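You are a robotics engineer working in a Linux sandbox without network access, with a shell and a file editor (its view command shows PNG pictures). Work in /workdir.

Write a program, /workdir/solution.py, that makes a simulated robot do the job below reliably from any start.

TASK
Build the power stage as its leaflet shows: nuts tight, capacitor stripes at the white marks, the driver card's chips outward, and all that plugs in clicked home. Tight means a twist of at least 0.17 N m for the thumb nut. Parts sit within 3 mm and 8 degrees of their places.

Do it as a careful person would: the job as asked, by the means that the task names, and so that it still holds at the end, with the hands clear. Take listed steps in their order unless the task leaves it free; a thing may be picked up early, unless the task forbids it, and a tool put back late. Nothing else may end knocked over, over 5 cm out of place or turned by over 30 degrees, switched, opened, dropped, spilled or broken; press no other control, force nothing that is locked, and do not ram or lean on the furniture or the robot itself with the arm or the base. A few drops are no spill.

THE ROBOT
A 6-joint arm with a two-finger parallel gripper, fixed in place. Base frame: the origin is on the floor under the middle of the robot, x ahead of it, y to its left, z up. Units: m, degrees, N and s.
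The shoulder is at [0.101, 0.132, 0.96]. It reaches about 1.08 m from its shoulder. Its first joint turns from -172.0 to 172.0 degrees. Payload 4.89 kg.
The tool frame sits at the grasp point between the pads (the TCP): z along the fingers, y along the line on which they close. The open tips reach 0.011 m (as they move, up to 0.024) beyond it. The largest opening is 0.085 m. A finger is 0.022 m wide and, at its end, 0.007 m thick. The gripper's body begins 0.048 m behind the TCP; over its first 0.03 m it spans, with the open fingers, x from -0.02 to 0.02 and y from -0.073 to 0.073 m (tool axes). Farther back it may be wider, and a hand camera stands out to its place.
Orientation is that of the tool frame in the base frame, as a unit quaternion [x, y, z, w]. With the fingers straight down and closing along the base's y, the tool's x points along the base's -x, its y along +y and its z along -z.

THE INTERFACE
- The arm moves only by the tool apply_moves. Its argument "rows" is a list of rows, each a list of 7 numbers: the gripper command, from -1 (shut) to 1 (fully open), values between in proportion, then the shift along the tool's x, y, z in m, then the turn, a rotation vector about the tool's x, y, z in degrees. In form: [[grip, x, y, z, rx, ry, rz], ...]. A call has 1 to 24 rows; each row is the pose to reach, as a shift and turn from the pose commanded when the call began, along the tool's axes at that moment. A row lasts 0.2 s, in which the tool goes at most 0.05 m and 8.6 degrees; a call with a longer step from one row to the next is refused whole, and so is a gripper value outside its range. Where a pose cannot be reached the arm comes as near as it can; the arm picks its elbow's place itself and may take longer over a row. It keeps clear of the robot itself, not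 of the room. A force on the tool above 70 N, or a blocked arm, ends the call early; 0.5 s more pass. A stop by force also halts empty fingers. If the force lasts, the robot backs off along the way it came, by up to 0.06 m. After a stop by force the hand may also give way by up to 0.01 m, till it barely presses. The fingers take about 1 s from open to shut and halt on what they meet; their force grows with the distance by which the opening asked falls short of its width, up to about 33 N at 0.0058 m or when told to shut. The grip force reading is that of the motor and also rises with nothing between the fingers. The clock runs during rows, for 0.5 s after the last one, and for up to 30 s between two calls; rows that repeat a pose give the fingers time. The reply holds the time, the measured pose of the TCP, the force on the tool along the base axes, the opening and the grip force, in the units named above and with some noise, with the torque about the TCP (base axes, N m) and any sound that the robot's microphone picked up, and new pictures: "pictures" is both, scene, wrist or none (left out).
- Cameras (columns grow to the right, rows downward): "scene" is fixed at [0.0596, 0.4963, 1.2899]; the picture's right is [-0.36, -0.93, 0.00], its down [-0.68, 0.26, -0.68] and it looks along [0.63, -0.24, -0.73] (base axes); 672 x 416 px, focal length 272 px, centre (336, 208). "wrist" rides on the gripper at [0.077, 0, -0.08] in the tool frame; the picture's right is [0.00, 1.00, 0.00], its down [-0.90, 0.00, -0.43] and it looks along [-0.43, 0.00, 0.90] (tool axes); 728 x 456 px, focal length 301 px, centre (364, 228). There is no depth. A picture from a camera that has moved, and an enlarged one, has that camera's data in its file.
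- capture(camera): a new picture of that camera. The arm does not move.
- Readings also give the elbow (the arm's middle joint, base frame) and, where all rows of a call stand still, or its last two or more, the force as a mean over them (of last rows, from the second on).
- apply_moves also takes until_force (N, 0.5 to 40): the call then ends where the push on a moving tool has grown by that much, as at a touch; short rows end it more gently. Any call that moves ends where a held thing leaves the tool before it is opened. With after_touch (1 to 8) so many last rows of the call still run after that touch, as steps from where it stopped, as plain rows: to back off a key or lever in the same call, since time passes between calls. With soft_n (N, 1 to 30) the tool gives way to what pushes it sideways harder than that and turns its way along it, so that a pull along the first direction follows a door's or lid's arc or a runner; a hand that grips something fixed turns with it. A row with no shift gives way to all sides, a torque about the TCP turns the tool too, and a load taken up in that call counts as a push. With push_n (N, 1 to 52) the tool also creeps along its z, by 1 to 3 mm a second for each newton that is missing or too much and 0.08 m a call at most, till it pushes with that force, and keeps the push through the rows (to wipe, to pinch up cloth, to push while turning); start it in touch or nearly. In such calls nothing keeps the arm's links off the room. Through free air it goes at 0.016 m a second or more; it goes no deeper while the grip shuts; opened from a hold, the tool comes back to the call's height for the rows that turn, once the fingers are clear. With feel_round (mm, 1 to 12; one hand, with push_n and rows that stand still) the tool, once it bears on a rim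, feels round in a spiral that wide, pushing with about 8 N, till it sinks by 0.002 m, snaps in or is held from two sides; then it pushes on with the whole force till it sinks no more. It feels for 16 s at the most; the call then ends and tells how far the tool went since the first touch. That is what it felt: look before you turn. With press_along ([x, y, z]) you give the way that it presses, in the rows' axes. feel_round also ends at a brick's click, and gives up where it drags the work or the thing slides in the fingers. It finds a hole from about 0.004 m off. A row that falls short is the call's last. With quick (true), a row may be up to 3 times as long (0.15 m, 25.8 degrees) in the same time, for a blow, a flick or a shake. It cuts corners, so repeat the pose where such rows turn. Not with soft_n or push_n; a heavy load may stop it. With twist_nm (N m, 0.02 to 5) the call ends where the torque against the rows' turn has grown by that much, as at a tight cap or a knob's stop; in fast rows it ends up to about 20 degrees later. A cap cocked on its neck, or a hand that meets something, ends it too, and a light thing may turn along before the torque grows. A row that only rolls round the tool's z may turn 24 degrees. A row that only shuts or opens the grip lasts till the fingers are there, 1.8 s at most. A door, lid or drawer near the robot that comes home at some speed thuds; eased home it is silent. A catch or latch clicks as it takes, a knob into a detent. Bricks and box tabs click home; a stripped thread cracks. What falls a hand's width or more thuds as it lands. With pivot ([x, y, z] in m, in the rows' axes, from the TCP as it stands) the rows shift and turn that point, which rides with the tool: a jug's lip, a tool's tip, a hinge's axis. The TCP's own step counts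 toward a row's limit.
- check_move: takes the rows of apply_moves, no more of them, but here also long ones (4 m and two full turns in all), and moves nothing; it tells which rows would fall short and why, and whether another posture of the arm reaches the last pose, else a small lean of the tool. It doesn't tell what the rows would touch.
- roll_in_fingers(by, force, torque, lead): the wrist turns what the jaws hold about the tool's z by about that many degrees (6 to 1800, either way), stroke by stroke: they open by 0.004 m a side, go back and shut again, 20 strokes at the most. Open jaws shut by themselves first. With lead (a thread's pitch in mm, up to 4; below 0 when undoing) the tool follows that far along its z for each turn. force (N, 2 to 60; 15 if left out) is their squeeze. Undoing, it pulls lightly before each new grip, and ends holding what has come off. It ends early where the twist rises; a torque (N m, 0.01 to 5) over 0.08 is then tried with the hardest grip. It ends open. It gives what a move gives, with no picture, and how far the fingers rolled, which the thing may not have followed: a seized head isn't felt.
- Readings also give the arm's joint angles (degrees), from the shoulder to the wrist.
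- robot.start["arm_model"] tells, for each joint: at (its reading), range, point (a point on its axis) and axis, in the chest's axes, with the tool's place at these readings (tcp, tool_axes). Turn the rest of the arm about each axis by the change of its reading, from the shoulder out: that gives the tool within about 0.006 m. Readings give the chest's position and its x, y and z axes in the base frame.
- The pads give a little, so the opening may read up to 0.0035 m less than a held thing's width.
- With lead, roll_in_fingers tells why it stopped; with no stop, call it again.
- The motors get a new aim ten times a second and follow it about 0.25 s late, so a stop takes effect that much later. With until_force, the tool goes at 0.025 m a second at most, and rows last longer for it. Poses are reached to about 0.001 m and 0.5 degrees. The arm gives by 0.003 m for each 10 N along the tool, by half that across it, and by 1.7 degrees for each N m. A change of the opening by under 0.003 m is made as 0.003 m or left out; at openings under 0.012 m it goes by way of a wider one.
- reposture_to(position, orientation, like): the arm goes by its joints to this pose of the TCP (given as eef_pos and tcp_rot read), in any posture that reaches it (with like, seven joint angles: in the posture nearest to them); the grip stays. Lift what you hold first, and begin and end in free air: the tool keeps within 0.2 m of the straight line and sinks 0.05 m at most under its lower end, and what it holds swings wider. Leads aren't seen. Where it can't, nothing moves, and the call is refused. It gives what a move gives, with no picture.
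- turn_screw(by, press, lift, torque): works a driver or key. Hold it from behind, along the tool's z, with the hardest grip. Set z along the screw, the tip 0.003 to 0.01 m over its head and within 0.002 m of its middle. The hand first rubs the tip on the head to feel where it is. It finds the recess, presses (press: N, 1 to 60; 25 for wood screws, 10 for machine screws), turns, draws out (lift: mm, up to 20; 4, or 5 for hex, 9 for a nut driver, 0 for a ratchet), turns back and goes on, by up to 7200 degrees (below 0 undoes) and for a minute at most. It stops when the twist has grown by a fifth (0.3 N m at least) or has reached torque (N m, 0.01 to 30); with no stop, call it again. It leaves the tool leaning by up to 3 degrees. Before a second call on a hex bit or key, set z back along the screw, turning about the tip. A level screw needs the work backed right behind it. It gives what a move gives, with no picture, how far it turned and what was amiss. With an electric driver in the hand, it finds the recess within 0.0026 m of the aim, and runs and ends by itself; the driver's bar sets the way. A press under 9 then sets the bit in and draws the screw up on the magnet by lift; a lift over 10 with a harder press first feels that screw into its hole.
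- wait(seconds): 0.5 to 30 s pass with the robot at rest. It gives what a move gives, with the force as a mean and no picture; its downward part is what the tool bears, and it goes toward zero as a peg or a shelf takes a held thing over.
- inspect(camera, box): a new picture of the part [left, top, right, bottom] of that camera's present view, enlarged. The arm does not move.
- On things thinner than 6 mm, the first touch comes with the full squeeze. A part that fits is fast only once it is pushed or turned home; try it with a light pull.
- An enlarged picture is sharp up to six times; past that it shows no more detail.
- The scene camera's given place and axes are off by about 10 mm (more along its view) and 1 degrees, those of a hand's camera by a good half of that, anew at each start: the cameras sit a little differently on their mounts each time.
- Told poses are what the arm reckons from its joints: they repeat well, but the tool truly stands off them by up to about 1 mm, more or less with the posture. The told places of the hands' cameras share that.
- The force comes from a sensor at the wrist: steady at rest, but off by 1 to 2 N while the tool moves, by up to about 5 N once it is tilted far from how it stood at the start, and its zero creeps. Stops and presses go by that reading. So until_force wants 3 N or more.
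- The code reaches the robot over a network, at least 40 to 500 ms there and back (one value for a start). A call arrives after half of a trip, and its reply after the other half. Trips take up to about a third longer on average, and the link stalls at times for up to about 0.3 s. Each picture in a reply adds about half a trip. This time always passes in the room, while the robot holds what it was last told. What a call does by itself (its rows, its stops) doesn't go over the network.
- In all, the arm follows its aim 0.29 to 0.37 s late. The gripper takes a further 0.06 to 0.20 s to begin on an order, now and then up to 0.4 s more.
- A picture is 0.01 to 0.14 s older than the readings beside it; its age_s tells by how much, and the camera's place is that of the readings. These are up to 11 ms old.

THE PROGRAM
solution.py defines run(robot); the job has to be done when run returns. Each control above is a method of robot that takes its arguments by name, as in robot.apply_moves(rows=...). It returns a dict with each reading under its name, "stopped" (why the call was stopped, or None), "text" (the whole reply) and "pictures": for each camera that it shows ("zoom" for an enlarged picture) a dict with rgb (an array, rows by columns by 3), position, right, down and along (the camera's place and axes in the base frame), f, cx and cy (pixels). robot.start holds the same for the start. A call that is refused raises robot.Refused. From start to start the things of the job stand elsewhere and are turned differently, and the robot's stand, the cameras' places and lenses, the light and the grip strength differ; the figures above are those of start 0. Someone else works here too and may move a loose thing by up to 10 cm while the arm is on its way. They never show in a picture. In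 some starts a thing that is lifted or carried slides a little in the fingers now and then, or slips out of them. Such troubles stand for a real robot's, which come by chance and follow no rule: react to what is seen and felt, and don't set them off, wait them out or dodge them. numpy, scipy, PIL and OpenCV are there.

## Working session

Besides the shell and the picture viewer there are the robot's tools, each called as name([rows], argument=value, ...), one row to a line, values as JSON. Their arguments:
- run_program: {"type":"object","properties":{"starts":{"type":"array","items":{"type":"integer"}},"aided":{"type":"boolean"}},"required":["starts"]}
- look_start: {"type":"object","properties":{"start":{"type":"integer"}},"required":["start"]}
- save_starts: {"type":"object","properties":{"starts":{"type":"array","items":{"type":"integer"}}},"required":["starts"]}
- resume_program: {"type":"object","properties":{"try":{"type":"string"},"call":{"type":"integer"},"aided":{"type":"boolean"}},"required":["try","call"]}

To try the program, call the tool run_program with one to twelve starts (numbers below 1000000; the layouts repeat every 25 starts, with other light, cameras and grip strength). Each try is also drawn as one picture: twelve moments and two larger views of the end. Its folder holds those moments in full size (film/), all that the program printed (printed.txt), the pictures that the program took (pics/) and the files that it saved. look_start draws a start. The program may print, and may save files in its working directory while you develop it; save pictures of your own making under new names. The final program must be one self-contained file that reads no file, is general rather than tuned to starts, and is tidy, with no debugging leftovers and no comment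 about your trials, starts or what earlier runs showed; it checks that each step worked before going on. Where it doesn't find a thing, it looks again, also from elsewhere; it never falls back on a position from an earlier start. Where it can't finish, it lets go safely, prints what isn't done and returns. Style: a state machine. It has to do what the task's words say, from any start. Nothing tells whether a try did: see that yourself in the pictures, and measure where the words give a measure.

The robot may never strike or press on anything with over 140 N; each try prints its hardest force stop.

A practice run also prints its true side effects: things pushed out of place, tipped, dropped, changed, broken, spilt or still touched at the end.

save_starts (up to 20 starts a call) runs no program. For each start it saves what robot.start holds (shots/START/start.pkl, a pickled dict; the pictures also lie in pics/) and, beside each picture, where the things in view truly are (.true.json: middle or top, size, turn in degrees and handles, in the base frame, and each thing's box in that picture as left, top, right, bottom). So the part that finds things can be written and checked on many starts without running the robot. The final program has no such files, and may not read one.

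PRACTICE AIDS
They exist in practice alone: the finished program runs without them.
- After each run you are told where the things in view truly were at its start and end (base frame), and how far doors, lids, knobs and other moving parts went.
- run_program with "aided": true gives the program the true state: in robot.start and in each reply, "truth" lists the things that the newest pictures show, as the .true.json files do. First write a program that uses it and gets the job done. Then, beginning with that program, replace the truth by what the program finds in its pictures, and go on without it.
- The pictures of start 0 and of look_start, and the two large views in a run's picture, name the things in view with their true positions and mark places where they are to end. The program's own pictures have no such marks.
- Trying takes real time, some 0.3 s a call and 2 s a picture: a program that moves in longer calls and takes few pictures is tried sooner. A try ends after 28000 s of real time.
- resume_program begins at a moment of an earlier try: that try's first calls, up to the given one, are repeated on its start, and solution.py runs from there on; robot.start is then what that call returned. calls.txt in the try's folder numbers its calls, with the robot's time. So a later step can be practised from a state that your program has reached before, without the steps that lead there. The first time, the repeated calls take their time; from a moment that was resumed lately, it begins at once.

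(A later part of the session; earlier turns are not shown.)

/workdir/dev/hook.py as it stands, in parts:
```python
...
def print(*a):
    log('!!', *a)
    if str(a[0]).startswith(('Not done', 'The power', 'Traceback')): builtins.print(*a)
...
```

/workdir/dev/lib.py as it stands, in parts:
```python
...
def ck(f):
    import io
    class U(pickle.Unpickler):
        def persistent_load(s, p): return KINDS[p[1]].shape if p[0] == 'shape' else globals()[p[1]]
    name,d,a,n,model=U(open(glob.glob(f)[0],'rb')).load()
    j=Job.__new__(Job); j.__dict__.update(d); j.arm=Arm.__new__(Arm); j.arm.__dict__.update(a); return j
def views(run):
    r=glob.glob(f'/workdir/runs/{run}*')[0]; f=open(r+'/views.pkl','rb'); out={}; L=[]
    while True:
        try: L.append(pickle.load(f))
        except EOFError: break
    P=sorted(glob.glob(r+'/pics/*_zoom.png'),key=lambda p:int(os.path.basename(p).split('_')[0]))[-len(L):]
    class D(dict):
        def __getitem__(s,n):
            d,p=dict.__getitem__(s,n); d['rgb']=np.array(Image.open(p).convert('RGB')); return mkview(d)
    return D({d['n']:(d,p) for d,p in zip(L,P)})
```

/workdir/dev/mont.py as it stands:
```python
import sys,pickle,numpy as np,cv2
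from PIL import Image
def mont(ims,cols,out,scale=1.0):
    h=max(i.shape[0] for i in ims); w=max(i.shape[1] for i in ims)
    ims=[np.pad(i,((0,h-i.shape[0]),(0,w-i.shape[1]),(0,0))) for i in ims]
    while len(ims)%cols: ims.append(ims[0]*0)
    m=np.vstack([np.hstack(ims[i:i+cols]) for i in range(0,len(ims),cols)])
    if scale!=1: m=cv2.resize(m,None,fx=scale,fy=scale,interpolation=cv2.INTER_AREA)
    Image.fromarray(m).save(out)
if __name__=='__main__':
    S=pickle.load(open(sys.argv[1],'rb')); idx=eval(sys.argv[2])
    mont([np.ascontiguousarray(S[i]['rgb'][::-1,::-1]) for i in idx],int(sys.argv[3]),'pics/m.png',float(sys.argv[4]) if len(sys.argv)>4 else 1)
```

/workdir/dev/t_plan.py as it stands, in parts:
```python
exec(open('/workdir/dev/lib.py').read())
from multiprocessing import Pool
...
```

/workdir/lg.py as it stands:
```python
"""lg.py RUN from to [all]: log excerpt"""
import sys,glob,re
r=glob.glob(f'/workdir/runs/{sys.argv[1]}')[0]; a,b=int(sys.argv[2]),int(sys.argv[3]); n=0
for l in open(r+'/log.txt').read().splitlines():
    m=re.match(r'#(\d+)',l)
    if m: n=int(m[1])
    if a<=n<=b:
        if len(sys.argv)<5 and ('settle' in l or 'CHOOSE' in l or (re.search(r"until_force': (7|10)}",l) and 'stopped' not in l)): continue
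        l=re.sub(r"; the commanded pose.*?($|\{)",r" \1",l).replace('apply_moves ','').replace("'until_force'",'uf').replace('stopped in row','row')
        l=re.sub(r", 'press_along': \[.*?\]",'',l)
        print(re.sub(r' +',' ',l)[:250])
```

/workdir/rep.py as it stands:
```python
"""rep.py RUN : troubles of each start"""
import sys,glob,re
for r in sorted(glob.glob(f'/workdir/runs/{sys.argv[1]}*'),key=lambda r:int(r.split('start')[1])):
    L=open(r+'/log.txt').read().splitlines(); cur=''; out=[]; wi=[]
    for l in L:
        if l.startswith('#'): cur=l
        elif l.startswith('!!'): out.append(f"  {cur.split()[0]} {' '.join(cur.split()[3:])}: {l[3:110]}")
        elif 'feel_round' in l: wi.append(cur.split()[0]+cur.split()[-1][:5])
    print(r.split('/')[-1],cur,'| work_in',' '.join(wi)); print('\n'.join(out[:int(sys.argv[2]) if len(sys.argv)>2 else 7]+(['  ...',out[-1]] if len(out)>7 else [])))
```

run_program(starts=[16,17,18,19,11,13,0,1,4,6])

```text
start 16: the program ran to its end; ended at 1943 s after 569 calls; force stops 0; side effects: none; picture: runs/026_start16/film.png
truly, at the start (base frame, m): pink insulator plate middle [0.542, 0.656, 0.759], turned -45.0 degrees; white switching module middle [0.462, 0.549, 0.769], turned -31.0 degrees; pink insulator plate middle [0.489, 0.709, 0.759], turned -45.0 degrees; white switching module middle [0.367, 0.55, 0.769], turned -58.0 degrees; small square fan middle [0.309, 0.597, 0.78], turned 158.0 degrees; thumb nut middle [0.434, 0.462, 0.76], turned -28.0 degrees; thumb nut middle [0.547, 0.442, 0.76], turned 33.0 degrees; thumb nut middle [0.549, 0.38, 0.77], turned -45.0 degrees; thumb nut middle [0.54, 0.325, 0.757], turned -93.0 degrees; red bus bar middle [0.645, 0.297, 0.76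], turned -48.0 degrees; blue bus bar middle [0.666, 0.235, 0.766], turned -45.0 degrees; striped capacitor middle [0.786, 0.19, 0.768], turned 72.0 degrees; striped capacitor middle [0.934, 0.154, 0.768], turned -162.0 degrees; striped capacitor middle [0.865, 0.009, 0.767], turned 42.0 degrees; main transformer middle [0.86, 0.217, 0.778], turned -33.0 degrees; orange start relay middle [0.874, 0.069, 0.761], turned -112.0 degrees
truly, at the end (base frame, m): pink insulator plate middle [0.673, 0.468, 0.797], turned -45.0 degrees; white switching module middle [0.631, 0.51, 0.817], turned 135.0 degrees; pink insulator plate middle [0.631, 0.511, 0.797], turned -45.0 degrees; white switching module middle [0.673, 0.468, 0.817], turned -45.0 degrees; small square fan middle [0.588, 0.553, 0.786], turned 135.0 degrees; thumb nut middle [0.659, 0.539, 0.823], turned -152.0 degrees; thumb nut middle [0.645, 0.44, 0.823], turned -82.0 degrees; thumb nut middle [0.602, 0.482, 0.823], turned -175.0 degrees; thumb nut middle [0.701, 0.497, 0.823], turned -145.0 degrees; red bus bar middle [0.682, 0.477, 0.835], turned -45.0 degrees; blue bus bar middle [0.665, 0.46, 0.835], turned 135.0 degrees; striped capacitor middle [0.722, 0.352, 0.793], turned -44.0 degrees; striped capacitor middle [0.756, 0.385, 0.793], turned -45.0 degrees; striped capacitor middle [0.79, 0.419, 0.793], turned -45.0 degrees; main transformer middle [0.839, 0.368, 0.796], turned 135.0 degrees; orange start relay middle [0.799, 0.328, 0.783], turned 135.0 degrees
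The power stage is built.

start 17: the program ran to its end; ended at 2210 s after 667 calls; force stops 0; side effects: none; picture: runs/026_start17/film.png
truly, at the start (base frame, m): pink insulator plate middle [0.577, 0.691, 0.759], turned -45.0 degrees; white switching module middle [0.491, 0.56, 0.769], turned -49.0 degrees; pink insulator plate middle [0.524, 0.744, 0.759], turned -45.0 degrees; white switching module middle [0.425, 0.631, 0.769], turned -51.0 degrees; small square fan middle [0.418, 0.716, 0.78], turned -37.0 degrees; thumb nut middle [0.438, 0.504, 0.76], turned -87.0 degrees; thumb nut middle [0.495, 0.431, 0.756], turned -158.0 degrees; thumb nut middle [0.56, 0.416, 0.76], turned 98.0 degrees; thumb nut middle [0.653, 0.373, 0.76], turned -31.0 degrees; red bus bar middle [0.733, 0.302, 0.766], turned -45.0 degrees; blue bus bar middle [0.677, 0.269, 0.757], turned -21.0 degrees; striped capacitor middle [0.783, 0.181, 0.768], turned 120.0 degrees; striped capacitor middle [0.889, 0.141, 0.768], turned -77.0 degrees; striped capacitor middle [1.085, 0.058, 0.758], turned -1.0 degrees; main transformer middle [0.898, 0.27, 0.772], turned -60.0 degrees; orange start relay middle [1.064, 0.163, 0.756], turned 58.0 degrees
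truly, at the end (base frame, m): pink insulator plate middle [0.665, 0.546, 0.797], turned -45.0 degrees; white switching module middle [0.666, 0.546, 0.817], turned -45.0 degrees; pink insulator plate middle [0.708, 0.504, 0.797], turned -45.0 degrees; white switching module middle [0.709, 0.503, 0.817], turned -45.0 degrees; small square fan middle [0.624, 0.588, 0.786], turned 135.0 degrees; thumb nut middle [0.68, 0.475, 0.823], turned -118.0 degrees; thumb nut middle [0.637, 0.518, 0.823], turned 178.0 degrees; thumb nut middle [0.694, 0.574, 0.823], turned -117.0 degrees; thumb nut middle [0.736, 0.532, 0.823], turned 122.0 degrees; red bus bar middle [0.717, 0.512, 0.835], turned -45.0 degrees; blue bus bar middle [0.7, 0.495, 0.835], turned -45.0 degrees; striped capacitor middle [0.791, 0.421, 0.793], turned -44.0 degrees; striped capacitor middle [0.825, 0.455, 0.793], turned -46.0 degrees; striped capacitor middle [0.757, 0.387, 0.793], turned -46.0 degrees; main transformer middle [0.874, 0.403, 0.796], turned -45.0 degrees; orange start relay middle [0.834, 0.364, 0.783], turned -45.0 degrees
The power stage is built.

start 18: the program ran to its end; ended at 2515 s after 941 calls; force stops 0; side effects: none; picture: runs/026_start18/film.png
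truly, at the start (base frame, m): pink insulator plate middle [0.436, 0.62, 0.759], turned -45.0 degrees; white switching module middle [0.334, 0.511, 0.769], turned -41.0 degrees; pink insulator plate middle [0.383, 0.673, 0.759], turned -45.0 degrees; white switching module middle [0.284, 0.56, 0.769], turned -51.0 degrees; small square fan middle [0.264, 0.666, 0.78], turned -112.0 degrees; thumb nut middle [0.328, 0.41, 0.76], turned 166.0 degrees; thumb nut middle [0.376, 0.333, 0.754], turned 177.0 degrees; thumb nut middle [0.474, 0.325, 0.76], turned -169.0 degrees; thumb nut middle [0.52, 0.3, 0.76], turned 77.0 degrees; red bus bar middle [0.581, 0.22, 0.761], turned -45.0 degrees; blue bus bar middle [0.56, 0.199, 0.766], turned -45.0 degrees; striped capacitor middle [0.663, 0.117, 0.768], turned -53.0 degrees; striped capacitor middle [0.721, 0.051, 0.768], turned 174.0 degrees; striped capacitor middle [0.811, 0.106, 0.768], turned -3.0 degrees; main transformer middle [0.726, 0.174, 0.772], turned -75.0 degrees; orange start relay middle [0.873, 0.258, 0.761], turned -133.0 degrees
truly, at the end (base frame, m): white switching module middle [0.526, 0.475, 0.817], turned -45.0 degrees; white switching module middle [0.568, 0.433, 0.817], turned 135.0 degrees; small square fan middle [0.265, 0.666, 0.78], turned -112.0 degrees; thumb nut middle [0.539, 0.404, 0.823], turned 15.0 degrees; thumb nut middle [0.553, 0.503, 0.823], turned 147.0 degrees; thumb nut middle [0.497, 0.447, 0.823], turned 129.0 degrees; thumb nut middle [0.596, 0.461, 0.823], turned -34.0 degrees; red bus bar middle [0.576, 0.441, 0.835], turned -45.0 degrees; blue bus bar middle [0.559, 0.424, 0.835], turned 135.0 degrees; striped capacitor middle [0.684, 0.384, 0.793], turned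 -44.0 degrees; striped capacitor middle [0.65, 0.35, 0.793], turned -45.0 degrees; striped capacitor middle [0.616, 0.316, 0.793], turned -44.0 degrees; main transformer middle [0.725, 0.173, 0.772], turned -75.0 degrees; orange start relay middle [0.811, 0.186, 0.761], turned -15.0 degrees; green driver card middle [0.861, 0.224, 0.776], turned -45.0 degrees; lens cloth middle [1.082, 0.281, 0.757], its own corners [[1.002, 0.343, 0.741], [1.089, 0.337, 0.741], [1.108, 0.169, 0.741], [1.118, 0.197, 0.769]], 20% lying open
Not done: relay, transformer, card, fan.

start 19: the program ran to its end; ended at 273 s after 121 calls; force stops 0; side effects: none; picture: runs/026_start19/film.png
truly, at the start (base frame, m): pink insulator plate middle [0.542, 0.655, 0.759], turned -45.0 degrees; white switching module middle [0.46, 0.556, 0.769], turned -70.0 degrees; pink insulator plate middle [0.489, 0.709, 0.759], turned -45.0 degrees; white switching module middle [0.351, 0.667, 0.769], turned 84.0 degrees; small square fan middle [0.455, 0.783, 0.78], turned -134.0 degrees; thumb nut middle [0.443, 0.452, 0.76], turned -61.0 degrees; thumb nut middle [0.537, 0.442, 0.76], turned 140.0 degrees; thumb nut middle [0.519, 0.347, 0.758], turned -158.0 degrees; thumb nut middle [0.585, 0.344, 0.77], turned -45.0 degrees; red bus bar middle [0.698, 0.267, 0.766], turned -45.0 degrees; blue bus bar middle [0.666, 0.235, 0.766], turned -45.0 degrees; striped capacitor middle [0.738, 0.155, 0.768], turned 52.0 degrees; striped capacitor middle [0.729, 0.1, 0.763], turned -5.0 degrees; striped capacitor middle [0.92, 0.157, 0.768], turned 133.0 degrees; main transformer middle [0.845, 0.214, 0.772], turned 76.0 degrees; orange start relay middle [0.944, 0.095,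 0.761], turned -177.0 degrees
truly, at the end (base frame, m): white switching module middle [0.46, 0.556, 0.769], turned -70.0 degrees; pink insulator plate middle [0.63, 0.51, 0.799], turned -45.0 degrees; white switching module middle [0.351, 0.667, 0.769], turned 84.0 degrees; small square fan middle [0.455, 0.783, 0.78], turned -134.0 degrees; thumb nut middle [0.443, 0.452, 0.76], turned -61.0 degrees; thumb nut middle [0.537, 0.442, 0.76], turned 140.0 degrees; thumb nut middle [0.518, 0.348, 0.758], turned 172.0 degrees; thumb nut middle [0.585, 0.344, 0.77], turned -45.0 degrees; red bus bar middle [0.698, 0.267, 0.766], turned -45.0 degrees; blue bus bar middle [0.666, 0.235, 0.766], turned -45.0 degrees; striped capacitor middle [0.738, 0.155, 0.768], turned 52.0 degrees; striped capacitor middle [0.724, 0.103, 0.762], turned -17.0 degrees; striped capacitor middle [0.92, 0.157, 0.768], turned 133.0 degrees; main transformer middle [0.845, 0.214, 0.772], turned 76.0 degrees; orange start relay middle [0.944, 0.095, 0.761], turned -177.0 degrees; green driver card middle [0.967, 0.26, 0.776], turned -45.0 degrees
Not done: plate, module, module, nut, nut, nut, nut, red bar, blue bar, capacitor, capacitor, capacitor, relay, transformer, card, fan.

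start 11: the program ran to its end; ended at 1840 s after 579 calls; force stops 0; side effects: none; picture: runs/026_start11/film.png
truly, at the start (base frame, m): pink insulator plate middle [0.436, 0.832, 0.759], turned -45.0 degrees; white switching module middle [0.334, 0.723, 0.769], turned -41.0 degrees; pink insulator plate middle [0.383, 0.885, 0.759], turned -45.0 degrees; white switching module middle [0.259, 0.85, 0.769], turned 175.0 degrees; small square fan middle [0.199, 0.776, 0.78], turned 107.0 degrees; thumb nut middle [0.363, 0.582, 0.76], turned 75.0 degrees; thumb nut middle [0.408, 0.592, 0.77], turned -45.0 degrees; thumb nut middle [0.443, 0.556, 0.77], turned -45.0 degrees; thumb nut middle [0.469, 0.468, 0.758], turned -93.0 degrees; red bus bar middle [0.592, 0.443, 0.766], turned -45.0 degrees; blue bus bar middle [0.56, 0.412, 0.766], turned -45.0 degrees; striped capacitor middle [0.689, 0.354, 0.767], turned 101.0 degrees; striped capacitor middle [0.823, 0.376, 0.767], turned -179.0 degrees; striped capacitor middle [0.872, 0.316, 0.767], turned -168.0 degrees; main transformer middle [0.838, 0.196, 0.762], turned 57.0 degrees; orange start relay middle [0.865, 0.503, 0.761], turned 172.0 degrees
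truly, at the end (base frame, m): pink insulator plate middle [0.524, 0.686, 0.797], turned 135.0 degrees; white switching module middle [0.568, 0.644, 0.817], turned 135.0 degrees; pink insulator plate middle [0.567, 0.645, 0.797], turned 135.0 degrees; white switching module middle [0.524, 0.687, 0.817], turned -45.0 degrees; small square fan middle [0.482, 0.729, 0.786], turned 135.0 degrees; thumb nut middle [0.595, 0.673, 0.823], turned -21.0 degrees; thumb nut middle [0.496, 0.659, 0.823], turned -15.0 degrees; thumb nut middle [0.553, 0.715, 0.823], turned 16.0 degrees; thumb nut middle [0.539, 0.616, 0.823], turned -87.0 degrees; red bus bar middle [0.575, 0.653, 0.835], turned -45.0 degrees; blue bus bar middle [0.558, 0.636, 0.835], turned -45.0 degrees; striped capacitor middle [0.616, 0.528, 0.793], turned -45.0 degrees; striped capacitor middle [0.65, 0.562, 0.793], turned -45.0 degrees; striped capacitor middle [0.684, 0.596, 0.793], turned -46.0 degrees; main transformer middle [0.732, 0.544, 0.796], turned -45.0 degrees; orange start relay middle [0.693, 0.504, 0.783], turned 135.0 degrees
The power stage is built.

start 13: the program ran to its end; ended at 2097 s after 597 calls; force stops 0; side effects: none; picture: runs/026_start13/film.png
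truly, at the start (base frame, m): pink insulator plate middle [0.436, 0.832, 0.759], turned -45.0 degrees; white switching module middle [0.332, 0.697, 0.769], turned -68.0 degrees; pink insulator plate middle [0.383, 0.885, 0.759], turned -45.0 degrees; white switching module middle [0.202, 0.807, 0.769], turned 162.0 degrees; small square fan middle [0.247, 0.925, 0.752], turned 173.0 degrees; thumb nut middle [0.329, 0.598, 0.756], turned -158.0 degrees; thumb nut middle [0.405, 0.64, 0.76], turned -118.0 degrees; thumb nut middle [0.443, 0.556, 0.77], turned -45.0 degrees; thumb nut middle [0.506, 0.543, 0.76], turned 129.0 degrees; red bus bar middle [0.592, 0.443, 0.766], turned -45.0 degrees; blue bus bar middle [0.56, 0.412, 0.766], turned -45.0 degrees; striped capacitor middle [0.684, 0.345, 0.768], turned 95.0 degrees; striped capacitor middle [0.769, 0.331, 0.768], turned -135.0 degrees; striped capacitor middle [0.864, 0.374, 0.768], turned 149.0 degrees; main transformer middle [0.783, 0.431, 0.772], turned -158.0 degrees; orange start relay middle [0.855, 0.233, 0.756], turned 176.0 degrees
truly, at the end (base frame, m): pink insulator plate middle [0.526, 0.687, 0.797], turned 135.0 degrees; white switching module middle [0.526, 0.687, 0.817], turned 135.0 degrees; pink insulator plate middle [0.567, 0.645, 0.797], turned 135.0 degrees; white switching module middle [0.568, 0.645, 0.817], turned 135.0 degrees; small square fan middle [0.482, 0.73, 0.786], turned -45.0 degrees; thumb nut middle [0.553, 0.715, 0.823], turned -175.0 degrees; thumb nut middle [0.539, 0.616, 0.823], turned -129.0 degrees; thumb nut middle [0.497, 0.659, 0.823], turned -29.0 degrees; thumb nut middle [0.596, 0.673, 0.823], turned -113.0 degrees; red bus bar middle [0.576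, 0.653, 0.835], turned -45.0 degrees; blue bus bar middle [0.559, 0.636, 0.835], turned -45.0 degrees; striped capacitor middle [0.65, 0.562, 0.793], turned -43.0 degrees; striped capacitor middle [0.616, 0.528, 0.794], turned -41.0 degrees; striped capacitor middle [0.684, 0.596, 0.793], turned -43.0 degrees; main transformer middle [0.733, 0.544, 0.796], turned 135.0 degrees; orange start relay middle [0.693, 0.505, 0.783], turned -45.0 degrees
The power stage is built.

start 0: the program ran to its end; ended at 1876 s after 563 calls; force stops 0; side effects: none; picture: runs/026_start0/film.png
truly, at the start (base frame, m): pink insulator plate middle [0.507, 0.762, 0.759], turned -45.0 degrees; white switching module middle [0.404, 0.652, 0.769], turned -41.0 degrees; pink insulator plate middle [0.454, 0.815, 0.759], turned -45.0 degrees; white switching module middle [0.295, 0.697, 0.769], turned -146.0 degrees; small square fan middle [0.348, 0.786, 0.78], turned -37.0 degrees; thumb nut middle [0.411, 0.526, 0.76], turned -86.0 degrees; thumb nut middle [0.479, 0.521, 0.77], turned -45.0 degrees; thumb nut middle [0.514, 0.486, 0.77], turned -45.0 degrees; thumb nut middle [0.569, 0.464, 0.76], turned -121.0 degrees; red bus bar middle [0.663, 0.373, 0.766], turned -45.0 degrees; blue bus bar middle [0.631, 0.341, 0.766], turned -45.0 degrees; striped capacitor middle [0.769, 0.286, 0.768], turned -153.0 degrees; striped capacitor middle [0.765, 0.176, 0.767], turned -60.0 degrees; striped capacitor middle [0.933, 0.233, 0.768], turned 131.0 degrees; main transformer middle [0.909, 0.114, 0.762], turned -132.0 degrees; orange start relay middle [0.882, 0.179, 0.761], turned 39.0 degrees
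truly, at the end (base frame, m): pink insulator plate middle [0.595, 0.616, 0.797], turned -45.0 degrees; white switching module middle [0.595, 0.617, 0.817], turned -45.0 degrees; pink insulator plate middle [0.639, 0.574, 0.797], turned -45.0 degrees; white switching module middle [0.638, 0.574, 0.817], turned 135.0 degrees; small square fan middle [0.553, 0.658, 0.786], turned -45.0 degrees; thumb nut middle [0.61, 0.545, 0.823], turned -116.0 degrees; thumb nut middle [0.623, 0.644, 0.823], turned 66.0 degrees; thumb nut middle [0.567, 0.588, 0.823], turned -51.0 degrees; thumb nut middle [0.666, 0.602, 0.823], turned 58.0 degrees; red bus bar middle [0.646, 0.582, 0.835], turned 135.0 degrees; blue bus bar middle [0.629, 0.565, 0.835], turned 135.0 degrees; striped capacitor middle [0.755, 0.525, 0.793], turned -46.0 degrees; striped capacitor middle [0.721, 0.491, 0.793], turned -45.0 degrees; striped capacitor middle [0.687, 0.457, 0.793], turned -46.0 degrees; main transformer middle [0.803, 0.474, 0.796], turned 135.0 degrees; orange start relay middle [0.764, 0.434, 0.783], turned -45.0 degrees
The power stage is built.

start 1: the program ran to its end; ended at 1796 s after 562 calls; force stops 0; side effects: none; picture: runs/026_start1/film.png
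truly, at the start (base frame, m): pink insulator plate middle [0.507, 0.691, 0.759], turned -45.0 degrees; white switching module middle [0.342, 0.571, 0.769], turned -145.0 degrees; pink insulator plate middle [0.454, 0.744, 0.759], turned -45.0 degrees; white switching module middle [0.267, 0.658, 0.769], turned 145.0 degrees; small square fan middle [0.411, 0.818, 0.78], turned -89.0 degrees; thumb nut middle [0.404, 0.496, 0.76], turned -102.0 degrees; thumb nut middle [0.456, 0.455, 0.76], turned -106.0 degrees; thumb nut middle [0.479, 0.385, 0.756], turned -133.0 degrees; thumb nut middle [0.568, 0.405, 0.76], turned 10.0 degrees; red bus bar middle [0.663, 0.302, 0.766], turned -45.0 degrees; blue bus bar middle [0.631, 0.27, 0.766], turned -45.0 degrees; striped capacitor middle [0.698, 0.164, 0.767], turned 119.0 degrees; striped capacitor middle [0.791, 0.146, 0.775], turned -10.0 degrees; striped capacitor middle [0.871, 0.107, 0.768], turned 174.0 degrees; main transformer middle [0.825, 0.252, 0.778], turned -33.0 degrees; orange start relay middle [0.801, 0.064, 0.761], turned -65.0 degrees
truly, at the end (base frame, m): pink insulator plate middle [0.595, 0.546, 0.797], turned -45.0 degrees; white switching module middle [0.596, 0.546, 0.817], turned -45.0 degrees; pink insulator plate middle [0.638, 0.502, 0.797], turned -45.0 degrees; white switching module middle [0.638, 0.502, 0.817], turned 135.0 degrees; small square fan middle [0.553, 0.588, 0.786], turned -45.0 degrees; thumb nut middle [0.624, 0.574, 0.823], turned 80.0 degrees; thumb nut middle [0.609, 0.475, 0.823], turned -112.0 degrees; thumb nut middle [0.666, 0.532, 0.823], turned -60.0 degrees; thumb nut middle [0.567, 0.517, 0.823], turned 120.0 degrees; red bus bar middle [0.646,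 0.512, 0.835], turned 135.0 degrees; blue bus bar middle [0.629, 0.495, 0.835], turned 135.0 degrees; striped capacitor middle [0.686, 0.387, 0.793], turned -44.0 degrees; striped capacitor middle [0.754, 0.454, 0.793], turned -45.0 degrees; striped capacitor middle [0.72, 0.421, 0.793], turned -44.0 degrees; main transformer middle [0.803, 0.403, 0.796], turned 135.0 degrees; orange start relay middle [0.764, 0.363, 0.783], turned 135.0 degrees
The power stage is built.

start 4: the program ran to its end; ended at 1883 s after 586 calls; force stops 0; side effects: none; picture: runs/026_start4/film.png
truly, at the start (base frame, m): pink insulator plate middle [0.401, 0.726, 0.759], turned -45.0 degrees; white switching module middle [0.298, 0.617, 0.769], turned -41.0 degrees; pink insulator plate middle [0.348, 0.779, 0.759], turned -45.0 degrees; white switching module middle [0.249, 0.666, 0.769], turned -51.0 degrees; small square fan middle [0.159, 0.771, 0.752], turned -13.0 degrees; thumb nut middle [0.378, 0.634, 0.76], turned 89.0 degrees; thumb nut middle [0.373, 0.486, 0.77], turned -45.0 degrees; thumb nut middle [0.425, 0.457, 0.76], turned -144.0 degrees; thumb nut middle [0.408, 0.396, 0.759], turned -151.0 degrees; red bus bar middle [0.556, 0.337, 0.766], turned -45.0 degrees; blue bus bar middle [0.525, 0.305, 0.766], turned -45.0 degrees; striped capacitor middle [0.684, 0.289, 0.768], turned -89.0 degrees; striped capacitor middle [0.684, 0.181, 0.775], turned -10.0 degrees; striped capacitor middle [0.752, 0.126, 0.768], turned -125.0 degrees; main transformer middle [0.793, 0.078, 0.767], turned 168.0 degrees; orange start relay middle [0.828, 0.217, 0.761], turned 169.0 degrees
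truly, at the end (base frame, m): pink insulator plate middle [0.532, 0.539, 0.797], turned 135.0 degrees; white switching module middle [0.489, 0.581, 0.817], turned -45.0 degrees; pink insulator plate middle [0.49, 0.581, 0.797], turned -45.0 degrees; white switching module middle [0.532, 0.539, 0.817], turned 135.0 degrees; small square fan middle [0.447, 0.623, 0.786], turned -45.0 degrees; thumb nut middle [0.517, 0.609, 0.823], turned -50.0 degrees; thumb nut middle [0.461, 0.553, 0.823], turned 146.0 degrees; thumb nut middle [0.56, 0.567, 0.823], turned -54.0 degrees; thumb nut middle [0.503, 0.51, 0.823], turned -175.0 degrees; red bus bar middle [0.54, 0.547, 0.835], turned -45.0 degrees; blue bus bar middle [0.523, 0.53, 0.835], turned -45.0 degrees; striped capacitor middle [0.615, 0.456, 0.793], turned -45.0 degrees; striped capacitor middle [0.648, 0.49, 0.793], turned -44.0 degrees; striped capacitor middle [0.581, 0.422, 0.793], turned -44.0 degrees; main transformer middle [0.697, 0.438, 0.796], turned 135.0 degrees; orange start relay middle [0.658, 0.399, 0.783], turned 135.0 degrees
The power stage is built.

start 6: the program ran to its end; ended at 1840 s after 591 calls; force stops 0; side effects: none; picture: runs/026_start6/film.png
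truly, at the start (base frame, m): pink insulator plate middle [0.436, 0.691, 0.759], turned -45.0 degrees; white switching module middle [0.334, 0.581, 0.769], turned -41.0 degrees; pink insulator plate middle [0.383, 0.744, 0.759], turned -45.0 degrees; white switching module middle [0.284, 0.631, 0.769], turned -51.0 degrees; small square fan middle [0.222, 0.726, 0.777], turned -166.0 degrees; thumb nut middle [0.378, 0.535, 0.76], turned 175.0 degrees; thumb nut middle [0.425, 0.477, 0.76], turned -91.0 degrees; thumb nut middle [0.443, 0.415, 0.77], turned -45.0 degrees; thumb nut middle [0.493, 0.383, 0.76], turned -106.0 degrees; red bus bar middle [0.592, 0.302, 0.766], turned -45.0 degrees; blue bus bar middle [0.52, 0.262, 0.756], turned -83.0 degrees; striped capacitor middle [0.627, 0.102, 0.758], turned -127.0 degrees; striped capacitor middle [0.72, 0.146, 0.775], turned -10.0 degrees; striped capacitor middle [0.844, 0.041, 0.758], turned -79.0 degrees; main transformer middle [0.774, 0.275, 0.772], turned 15.0 degrees; orange start relay middle [0.73, 0.205, 0.761], turned 138.0 degrees
truly, at the end (base frame, m): pink insulator plate middle [0.525, 0.546, 0.797], turned -45.0 degrees; white switching module middle [0.525, 0.546, 0.817], turned -45.0 degrees; pink insulator plate middle [0.568, 0.504, 0.797], turned -45.0 degrees; white switching module middle [0.567, 0.504, 0.817], turned 135.0 degrees; small square fan middle [0.482, 0.588, 0.786], turned -45.0 degrees; thumb nut middle [0.595, 0.532, 0.823], turned -168.0 degrees; thumb nut middle [0.553, 0.574, 0.823], turned 69.0 degrees; thumb nut middle [0.496, 0.518, 0.823], turned -171.0 degrees; thumb nut middle [0.539, 0.475, 0.823], turned 4.0 degrees; red bus bar middle [0.576, 0.512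, 0.835], turned 135.0 degrees; blue bus bar middle [0.559, 0.495, 0.835], turned -45.0 degrees; striped capacitor middle [0.616, 0.387, 0.793], turned -45.0 degrees; striped capacitor middle [0.684, 0.455, 0.793], turned -45.0 degrees; striped capacitor middle [0.65, 0.421, 0.793], turned -44.0 degrees; main transformer middle [0.733, 0.403, 0.796], turned 135.0 degrees; orange start relay middle [0.693, 0.364, 0.783], turned -45.0 degrees
The power stage is built.
```

```bash
cd /workdir; python3 rep.py 026 14 | cut -c1-200
```

```text
026_start0 #562 t1872 FINISH fan | work_in 
  #562 fan: The power stage is built.
026_start1 #561 t1792 FINISH fan | work_in #104modul
  #256 red bar: ALIGN: the red bar does not show in the fingers as it should
  #261 red bar: ALIGN: the red bar does not show in the fingers as it should
  #265 red bar: ALIGN: the red bar does not show in the fingers as it should
  #456 relay: ALIGN: the part slipped in the fingers
  #561 fan: The power stage is built.
026_start4 #585 t1879 FINISH fan | work_in #210nut
  #585 fan: The power stage is built.
026_start6 #590 t1836 FINISH fan | work_in #245nut #535card
  #299 blue bar: SET_DOWN: the part slipped in the fingers
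  #552 fan: ALIGN: the part slipped in the fingers
  #590 fan: The power stage is built.
026_start11 #578 t1836 FINISH fan | work_in #231nut #476relay
  #578 fan: The power stage is built.
026_start13 #596 t2093 FINISH fan | work_in #545card
  #596 fan: The power stage is built.
026_start16 #568 t1938 FINISH fan | work_in 
  #568 fan: The power stage is built.
026_start17 #666 t2206 FINISH fan | work_in #563relay
  #90 module: The module does not show where it should.
  #92 module: The module is not where it was.
  #412 capacitor: LOCATE: no way to take the capacitor
  #418 capacitor: LOCATE: no way to take the capacitor
  #424 capacitor: LOCATE: no way to take the capacitor
  #430 capacitor: LOCATE: no way to take the capacitor
  #436 capacitor: LOCATE: no way to take the capacitor
  #442 capacitor: LOCATE: no way to take the capacitor
  #448 capacitor: LOCATE: no way to take the capacitor
  #666 fan: The power stage is built.
  ...
  #666 fan: The power stage is built.
026_start18 #935 t2501 SET_DOWN relay | work_in #195nut
  #935 relay: Not done: relay, transformer, card, fan.
026_start19 #120 t272 RECOVER plate | work_in #57plate
  #31 plate: ALIGN: the part slipped in the fingers
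  #100 plate: LOCATE: no place to look from
  #102 plate: LOCATE: no place to look from
  #104 plate: LOCATE: no place to look from
  #106 plate: LOCATE: no place to look from
  #108 plate: LOCATE: no place to look from
  #110 plate: LOCATE: no place to look from
  #112 plate: LOCATE: no place to look from
  #114 plate: LOCATE: no place to look from
  #116 plate: LOCATE: no place to look from
  #118 plate: LOCATE: no place to look from
  #120 plate: LOCATE: no place to look from
  #120 plate: Not done: plate, module, module, nut, nut, nut, nut, red bar, blue bar, capacitor, capacitor, capacitor, re
  ...
  #120 plate: Not done: plate, module, module, nut, nut, nut, nut, red bar, blue bar, capacitor, capacitor, capacitor, re
```

```bash
cd /workdir; python3 lg.py 026_start19 20 104 | cut -c1-200 | head -70; grep -A1 "LOCATE relay" runs/026_start18/log.txt | grep "relay \[" | head -6; python3 lg.py 026_start1 245 275 | cut -c1-170
```

```text
#20 t36 LOCATE plate
 plate [-270.09 39.44 9.22] tilt 1.1 e0.95 c2.88 -> w38 o52 1>0 cost 10 goal [-105. 0. 49.8]
#24 t72 GRASP plate
 seen plate #26 ok d[ 0.01 -0.06 0.06] r0.0 e1.00 c2.92 a5.00
 w38.0 held [0.15 0.02 0.39] r[ 0.06 -0.04 -0.29] at [-270.07 39.38 9.28]
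#31 t87 ALIGN plate
 sight #33 moved [-0.27 0.81 -0.01] r[-0.05 0.18 0.24] e0.85
 offset [ 0.04 -0.19 0.01]
 sight #35 moved [-0.15 -0.04 -0.03] r[-0.02 -0.02 0.1 ] e0.92
 offset [-0.11 -0.27 0.11]
 #37 {} p[-104.23 -0.64 90.68] F[0.99 0.71 0.5 ] w0.0 row 5: the held thing left the tool 
!! ALIGN: the part slipped in the fingers
#37 t97 RECOVER plate
 #39 {uf: 15} p[-104.23 -0.64 136.08] F[ 0. -0.14 0.1 ] w0.0 
#39 t101 LOCATE plate
 plate [-345.12 39.2 9.46] tilt 0.5 e0.97 c2.91 -> w38 o52 1>0 cost 10 goal [-105. 0. 49.8]
#43 t108 GRASP plate
 seen plate #45 ok d[ 0.16 -0.12 0.03] r0.0 e1.00 c2.92 a4.80
 w38.0 held [ 0.85 0.01 -0.52] r[ 0.04 -0.17 0.11] at [-344.96 39.08 9.49]
#50 t123 ALIGN plate
 sight #52 moved [-0.46 0.77 -0.04] r[-0.07 0.01 -0.01] e0.87
 offset [ 0.13 -0.3 0.04]
 sight #54 moved [ 0.25 -0.16 -0.02] r[-0.06 0. 0.07] e0.89
 offset [ 0.01 -0.34 0.09]
#57 t135 INSERT plate
 #58 {uf: 6} p[-104.37 0.21 88.38] F[0.21 0.64 0.7 ] w37.9 row 5: F was asked 
 #59 {'push_n': 9, 'feel_round': 3} p[-104.44 -0.28 70.28] F[0.49 0.5 2.4 ] w37.9 row 2: it sank and bears again, or is held from two sides {'the tool went since the first touch': [-0.0006, -0.0004, -
 #61 {uf: 6} p[-104.58 -0.28 70.38] F[ 0. -0.28 4.7 ] w37.9 
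 let go at [-105.22 -0.95 51.35] r[ -0.28 -0.09 -179.81]
#63 t158 CHECK plate
 seen plate #64 ok d[-0.1 -0.82 1.77] r0.7 e0.91 c2.97 a4.83
#64 t158 SEARCH plate
 transformer [260. -58. 21.] 92; card [310. 61. 27.] 3; capacitor [ 254. -221. 12.] 76; capacitor [350. -44. 18.] 91; capacitor [ 222. -176. 18.] 90; module [-258. -88. 20.] 0; module [-413. -87. 20.]
#68 t165 SEARCH plate
 transformer [260. -58. 21.] 92; card [310. 61. 27.] 3; capacitor [ 254. -221. 12.] 76; capacitor [350. -44. 18.] 91; capacitor [ 222. -176. 18.] 90; module [-258. -88. 20.] 0; module [-413. -87. 20.]
#72 t172 SEARCH plate
 transformer [260. -58. 21.] 92; card [310. 61. 27.] 3; capacitor [ 254. -221. 12.] 76; capacitor [350. -44. 18.] 91; capacitor [ 222. -176. 18.] 90; module [-258. -88. 20.] 0; module [-413. -87. 20.]
#76 t180 SEARCH plate
 transformer [260. -58. 21.] 92; card [310. 61. 27.] 3; capacitor [ 254. -221. 12.] 76; capacitor [355. -44. 15.] 90; capacitor [ 222. -176. 18.] 90; module [-258. -88. 20.] 0; module [-413. -87. 20.]
#80 t188 SEARCH plate
 transformer [260. -58. 21.] 92; card [310. 61. 27.] 3; capacitor [ 254. -221. 12.] 76; capacitor [355. -44. 15.] 90; capacitor [ 222. -176. 18.] 90; module [-258. -88. 19.] 0; module [-413. -87. 19.]
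#84 t197 SEARCH plate
 transformer [257. -58. 22.] 94; card [310. 61. 27.] 3; capacitor [ 252. -222. 9.] 77; capacitor [355. -44. 15.] 90; capacitor [ 223. -175. 17.] 89; module [-258. -88. 19.] 0; module [-413. -87. 19.] 
#88 t205 SEARCH plate
 transformer [257. -58. 22.] 94; card [310. 61. 27.] 3; capacitor [ 252. -222. 9.] 77; capacitor [355. -44. 15.] 90; capacitor [ 223. -175. 17.] 89; module [-413. -87. 19.] 0; red bar [ 115. -125. 16.
#92 t215 SEARCH plate
 transformer [257. -58. 22.] 94; card [310. 61. 27.] 3; capacitor [ 252. -222. 9.] 77; capacitor [355. -44. 15.] 90; capacitor [ 223. -175. 17.] 89; module [-413. -88. 19.] 0; red bar [ 115. -125. 16.
#96 t223 SEARCH plate
 transformer [257. -58. 22.] 94; card [310. 63. 23.] 4; capacitor [ 252. -222. 9.] 77; capacitor [350. -44. 17.] 90; capacitor [ 223. -175. 17.] 89; module [-413. -88. 19.] 0; red bar [ 115. -125. 16.
#100 t236 LOCATE plate
!! LOCATE: no place to look from
#100 t236 RECOVER plate
 #102 {uf: 15} p[188.43 50.74 267.78] F[0.28 1.27 1.1 ] w85.2 
#102 t243 LOCATE plate
!! LOCATE: no place to look from
#102 t243 RECOVER plate
 #104 {uf: 15} p[171.6 50.15 309.48] F[0.07 0.78 1.2 ] w85.2 
#104 t247 LOCATE plate
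!! LOCATE: no place to look from
#104 t247 RECOVER plate
 #106 {uf: 15} p[155.2 49.42 351.28] F[-0.28 0.14 1.8 ] w85.2 
   relay [294.52  94.31  10.67] tilt 90.0 e0.97 c2.09 -> w30 o44 0>0 cost 8 goal [290.25  11.62  11.  ]
   relay [300.43  -0.01  10.7 ] tilt 90.8 e0.93 c2.83 -> w30 o44 1>0 cost 5 goal [290.25  11.62  11.  ]
   relay [299.47  -0.64  11.14] tilt 90.8 e0.94 c2.78 -> w30 o44 1>0 cost 5 goal [290.25  11.62  11.  ]
   relay [299.66   0.46  10.78] tilt 90.6 e0.93 c2.81 -> w30 o44 1>0 cost 5 goal [290.25  11.62  11.  ]
   relay [299.79   0.45  10.86] tilt 90.7 e0.93 c2.82 -> w30 o44 1>0 cost 5 goal [290.25  11.62  11.  ]
   relay [299.85  -0.25  11.37] tilt 90.8 e0.93 c2.81 -> w30 o44 1>0 cost 5 goal [290.25  11.62  11.  ]
#248 t1157 GRASP red bar
 seen red bar #251 ok d[-0.14 -0.4 0.06] r0.0 e0.96 c2.68 a1.81
 w24.0 held [ 0.08 -0.23 -0.56] r[-0.41 0.07 0.36] at [ 114.81 -125.31 15.96]
#256 t1177 ALIGN red bar
 sight #259 moved [0. 0. 0.] r[0. 0. 0.] e0.00
!! ALIGN: the red bar does not show in the fingers as it should
#259 t1184 RECOVER red bar
 #261 {uf: 25} p[-74. 12.99 164.55] F[ 0.35 0.07 -0.5 ] w24.8 
#261 t1190 ALIGN red bar
 sight #263 moved [0. 0. 0.] r[0. 0. 0.] e0.00
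!! ALIGN: the red bar does not show in the fingers as it should
#263 t1192 RECOVER red bar
 #265 {uf: 25} p[-75.27 12.28 164.15] F[ 0.21 -0.21 -0.8 ] w24.8 
#265 t1197 ALIGN red bar
 sight #267 moved [0. 0. 0.] r[0. 0. 0.] e0.00
!! ALIGN: the red bar does not show in the fingers as it should
#267 t1199 RECOVER red bar
 #269 {uf: 25} p[-75.27 11.86 164.55] F[ 0.57 -0. -0.3 ] w24.8 
#269 t1205 PUT_ASIDE red bar
 #271 {uf: 4} p[-300.44 -104.14 48.85] F[ 0.5 0.35 -0.8 ] w24.1 row 19: F was asked 
 let go at [-270.38 -104.48 16.52] r[-0.11 0.3 -0.37]
#273 t1216 SEARCH red bar
 transformer [265. -45. 28.] 1; card [310. 61. 26.] 0; capacitor [ 317. -145. 26.] 0; capacitor [ 238. -198. 16.] 90; capacitor [ 401. -117. 17.] 91; blue bar [ 115. -170
```

```bash
cd /workdir; cat ov.py; ls runs/026_start19/film runs/026_start19/*.jpg; ls runs/026_start1/o02[5-7]*
```

```text
"""ov.py run n1 n2 ... : montage of overlays (o), or pictures (by call number)"""
import sys,glob,os; sys.path.insert(0,'/workdir/dev')
from mont import *
r=glob.glob(f'/workdir/runs/{sys.argv[1]}*')[0]; ims=[]
off=0
ck=sorted(glob.glob(r+'/ck*.pkl'))
for a in sys.argv[2:]:
    if a.startswith('o'): ims.append(np.array(Image.open(f'{r}/o{int(a[1:]):04d}.jpg')))
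    elif a.startswith('f'): ims.append(np.array(Image.open(sorted(glob.glob(f'{r}/film/*'))[int(a[1:])]).convert('RGB')))
    else:
        f=glob.glob(f'{r}/pics/{int(a):03d}_zoom.png') or glob.glob(f'{r}/pics/{int(a):03d}_*.png')
        ims.append(np.ascontiguousarray(np.array(Image.open(f[0]).convert('RGB'))[::-1,::-1]))
mont(ims,2 if len(ims)<=4 else 3,'/workdir/pics/m.png',(0.8 if len(ims)<=4 else 0.6))
runs/026_start19/o0033.jpg
runs/026_start19/o0035.jpg
runs/026_start19/o0052.jpg
runs/026_start19/o0054.jpg

runs/026_start19/film:
00_0s.png
01_14s.png
02_36s.png
03_77s.png
04_93s.png
05_104s.png
06_126s.png
07_152s.png
08_184s.png
09_211s.png
10_248s.png
11_273s.png
runs/026_start1/o0259.jpg
runs/026_start1/o0263.jpg
runs/026_start1/o0267.jpg
```

```bash
cd /workdir; cat > ov.py <<'E'
"""ov.py run a b ... : o123 overlay, f3 film frame, 123 picture by call number (views.pkl)"""
exec(open('/workdir/dev/lib.py').read())
r=glob.glob(f'/workdir/runs/{sys.argv[1]}*')[0]; ims=[]; V=None
for a in sys.argv[2:]:
    if a.startswith('o'): ims.append(np.array(Image.open(f'{r}/o{int(a[1:]):04d}.jpg')))
    elif a.startswith('f'): ims.append(np.array(Image.open(sorted(glob.glob(f'{r}/film/*'))[int(a[1:])]).convert('RGB')))
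    else:
        V=V or views(os.path.basename(r)); n=min(V,key=lambda k:abs(k-int(a)))
        im=np.ascontiguousarray(V[n].rgb[::-1,::-1]); cv2.putText(im,str(n),(5,20),0,.7,(255,255,0),2); ims.append(im)
ims=[cv2.resize(i,(728,456)) for i in ims]
mont(ims,2 if len(ims)<=4 else 3,'/workdir/pics/m.png',(0.8 if len(ims)<=4 else 0.7))
E
python3 ov.py 026_start19 o35 41 43 o52 o54 64 66 68 f11; cp pics/m.png pics/m1.png; python3 ov.py 026_start1 o259 o267
```

```text
Traceback (most recent call last):
  File "/workdir/ov.py", line 5, in <module>
    if a.startswith('o'): ims.append(np.array(Image.open(f'{r}/o{int(a[1:]):04d}.jpg')))
                                              ~~~~~~~~~~^^^^^^^^^^^^^^^^^^^^^^^^^^^^^^
FileNotFoundError: [Errno 2] No such file or directory: '/workdir/runs/026_start19/o0259.jpg'
```

View /workdir/pics/m1.png

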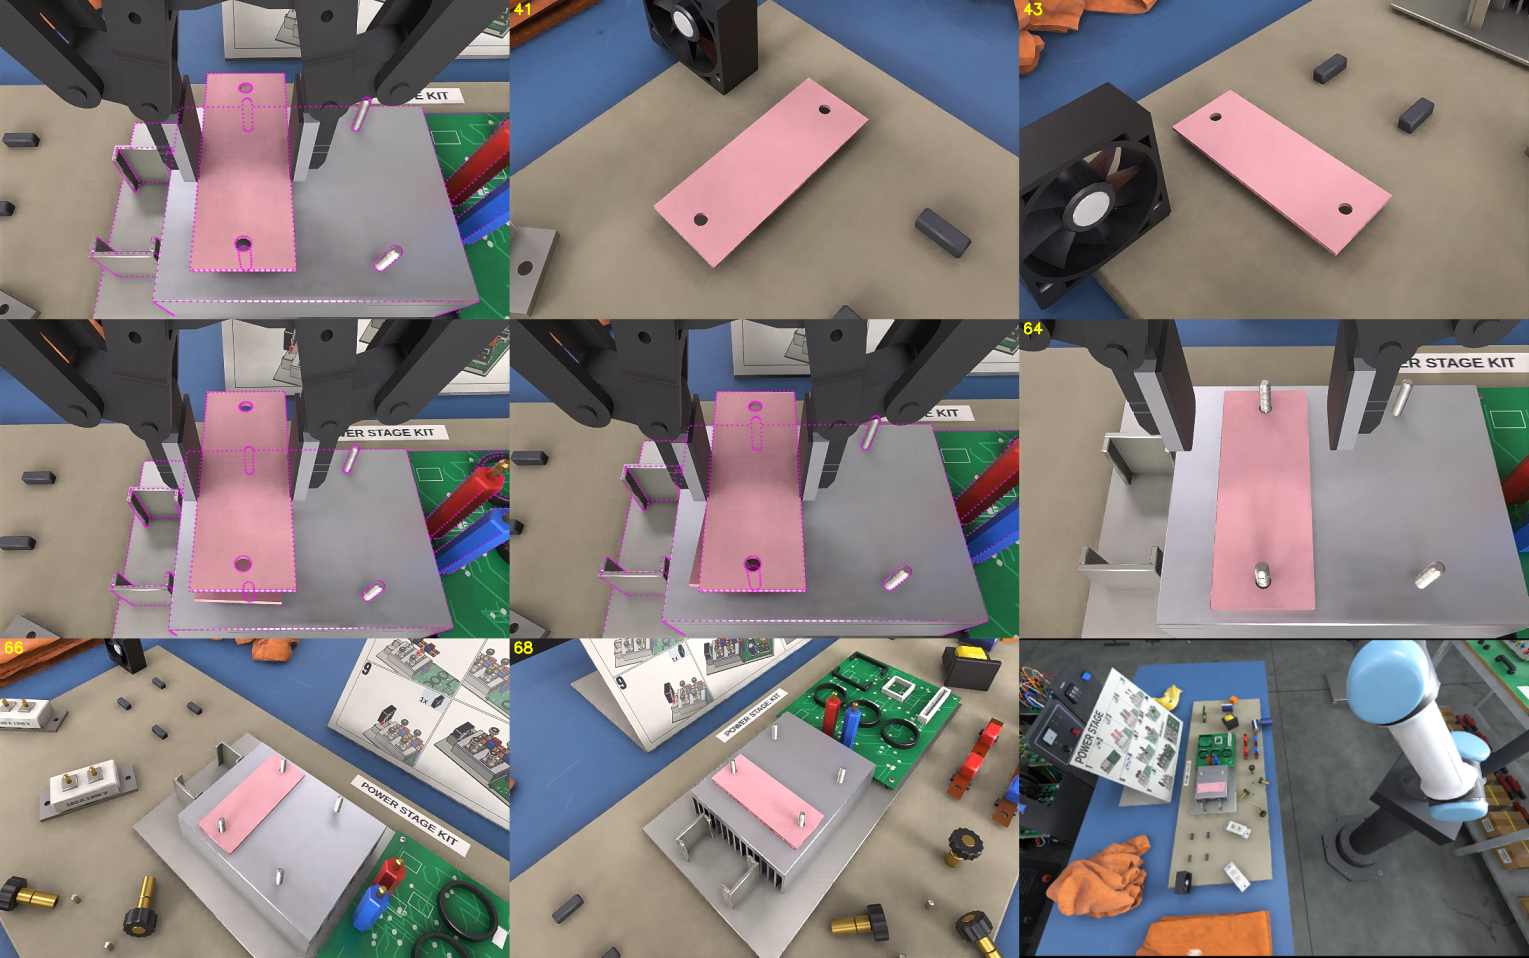

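View /workdir/pics/m.png

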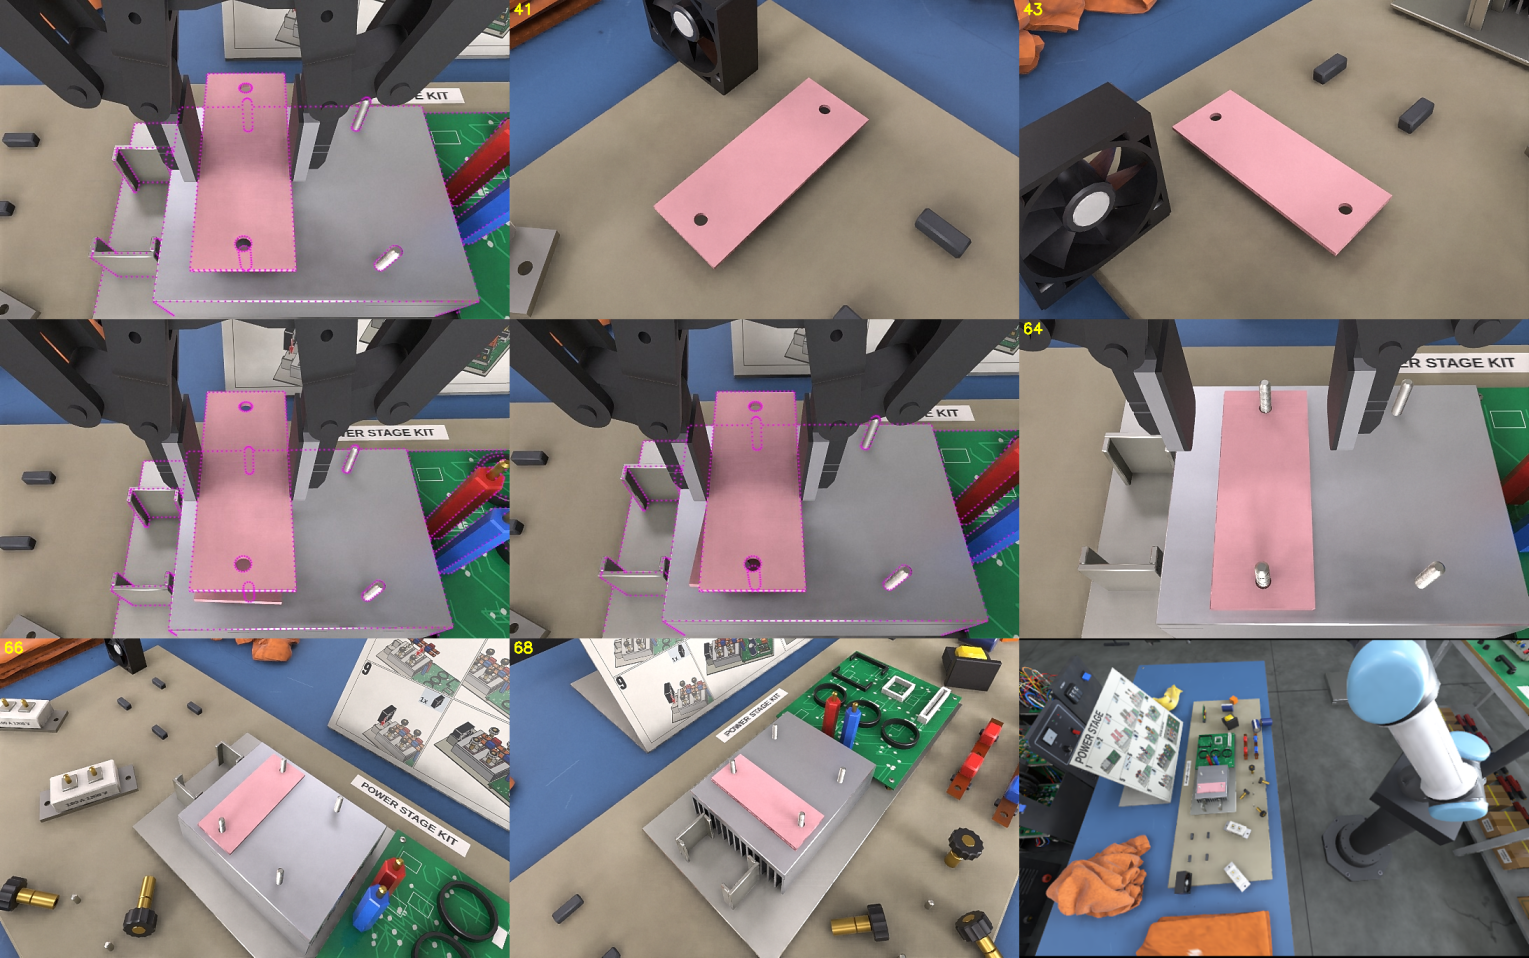

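```bash
cd /workdir; sed -i "s#r=glob.glob(f'/workdir/runs/{sys.argv\[1\]}\*')\[0\]#r='/workdir/runs/'+sys.argv[1]#" ov.py; sed -i "s#r=glob.glob(f'/workdir/runs/{run}\*')\[0\]#r='/workdir/runs/'+run#" dev/lib.py; python3 ov.py 026_start1 o259 o267; python3 - <<'E'
exec(open('/workdir/dev/lib.py').read())
j=ck('/workdir/runs/026_start19/ck0100.pkl'); print(j.part.T.round(1), j.part.edges,j.part.colour,j.part.area)
E
```

```text
[[ -0.4   0.5  -0.8 258.2]
 [ -0.8  -0.5   0.1 239. ]
 [ -0.4   0.7   0.6  42.1]
 [  0.    0.    0.    1. ]] 0.6499493718147278 1.1239050654561904 2955.6553
```

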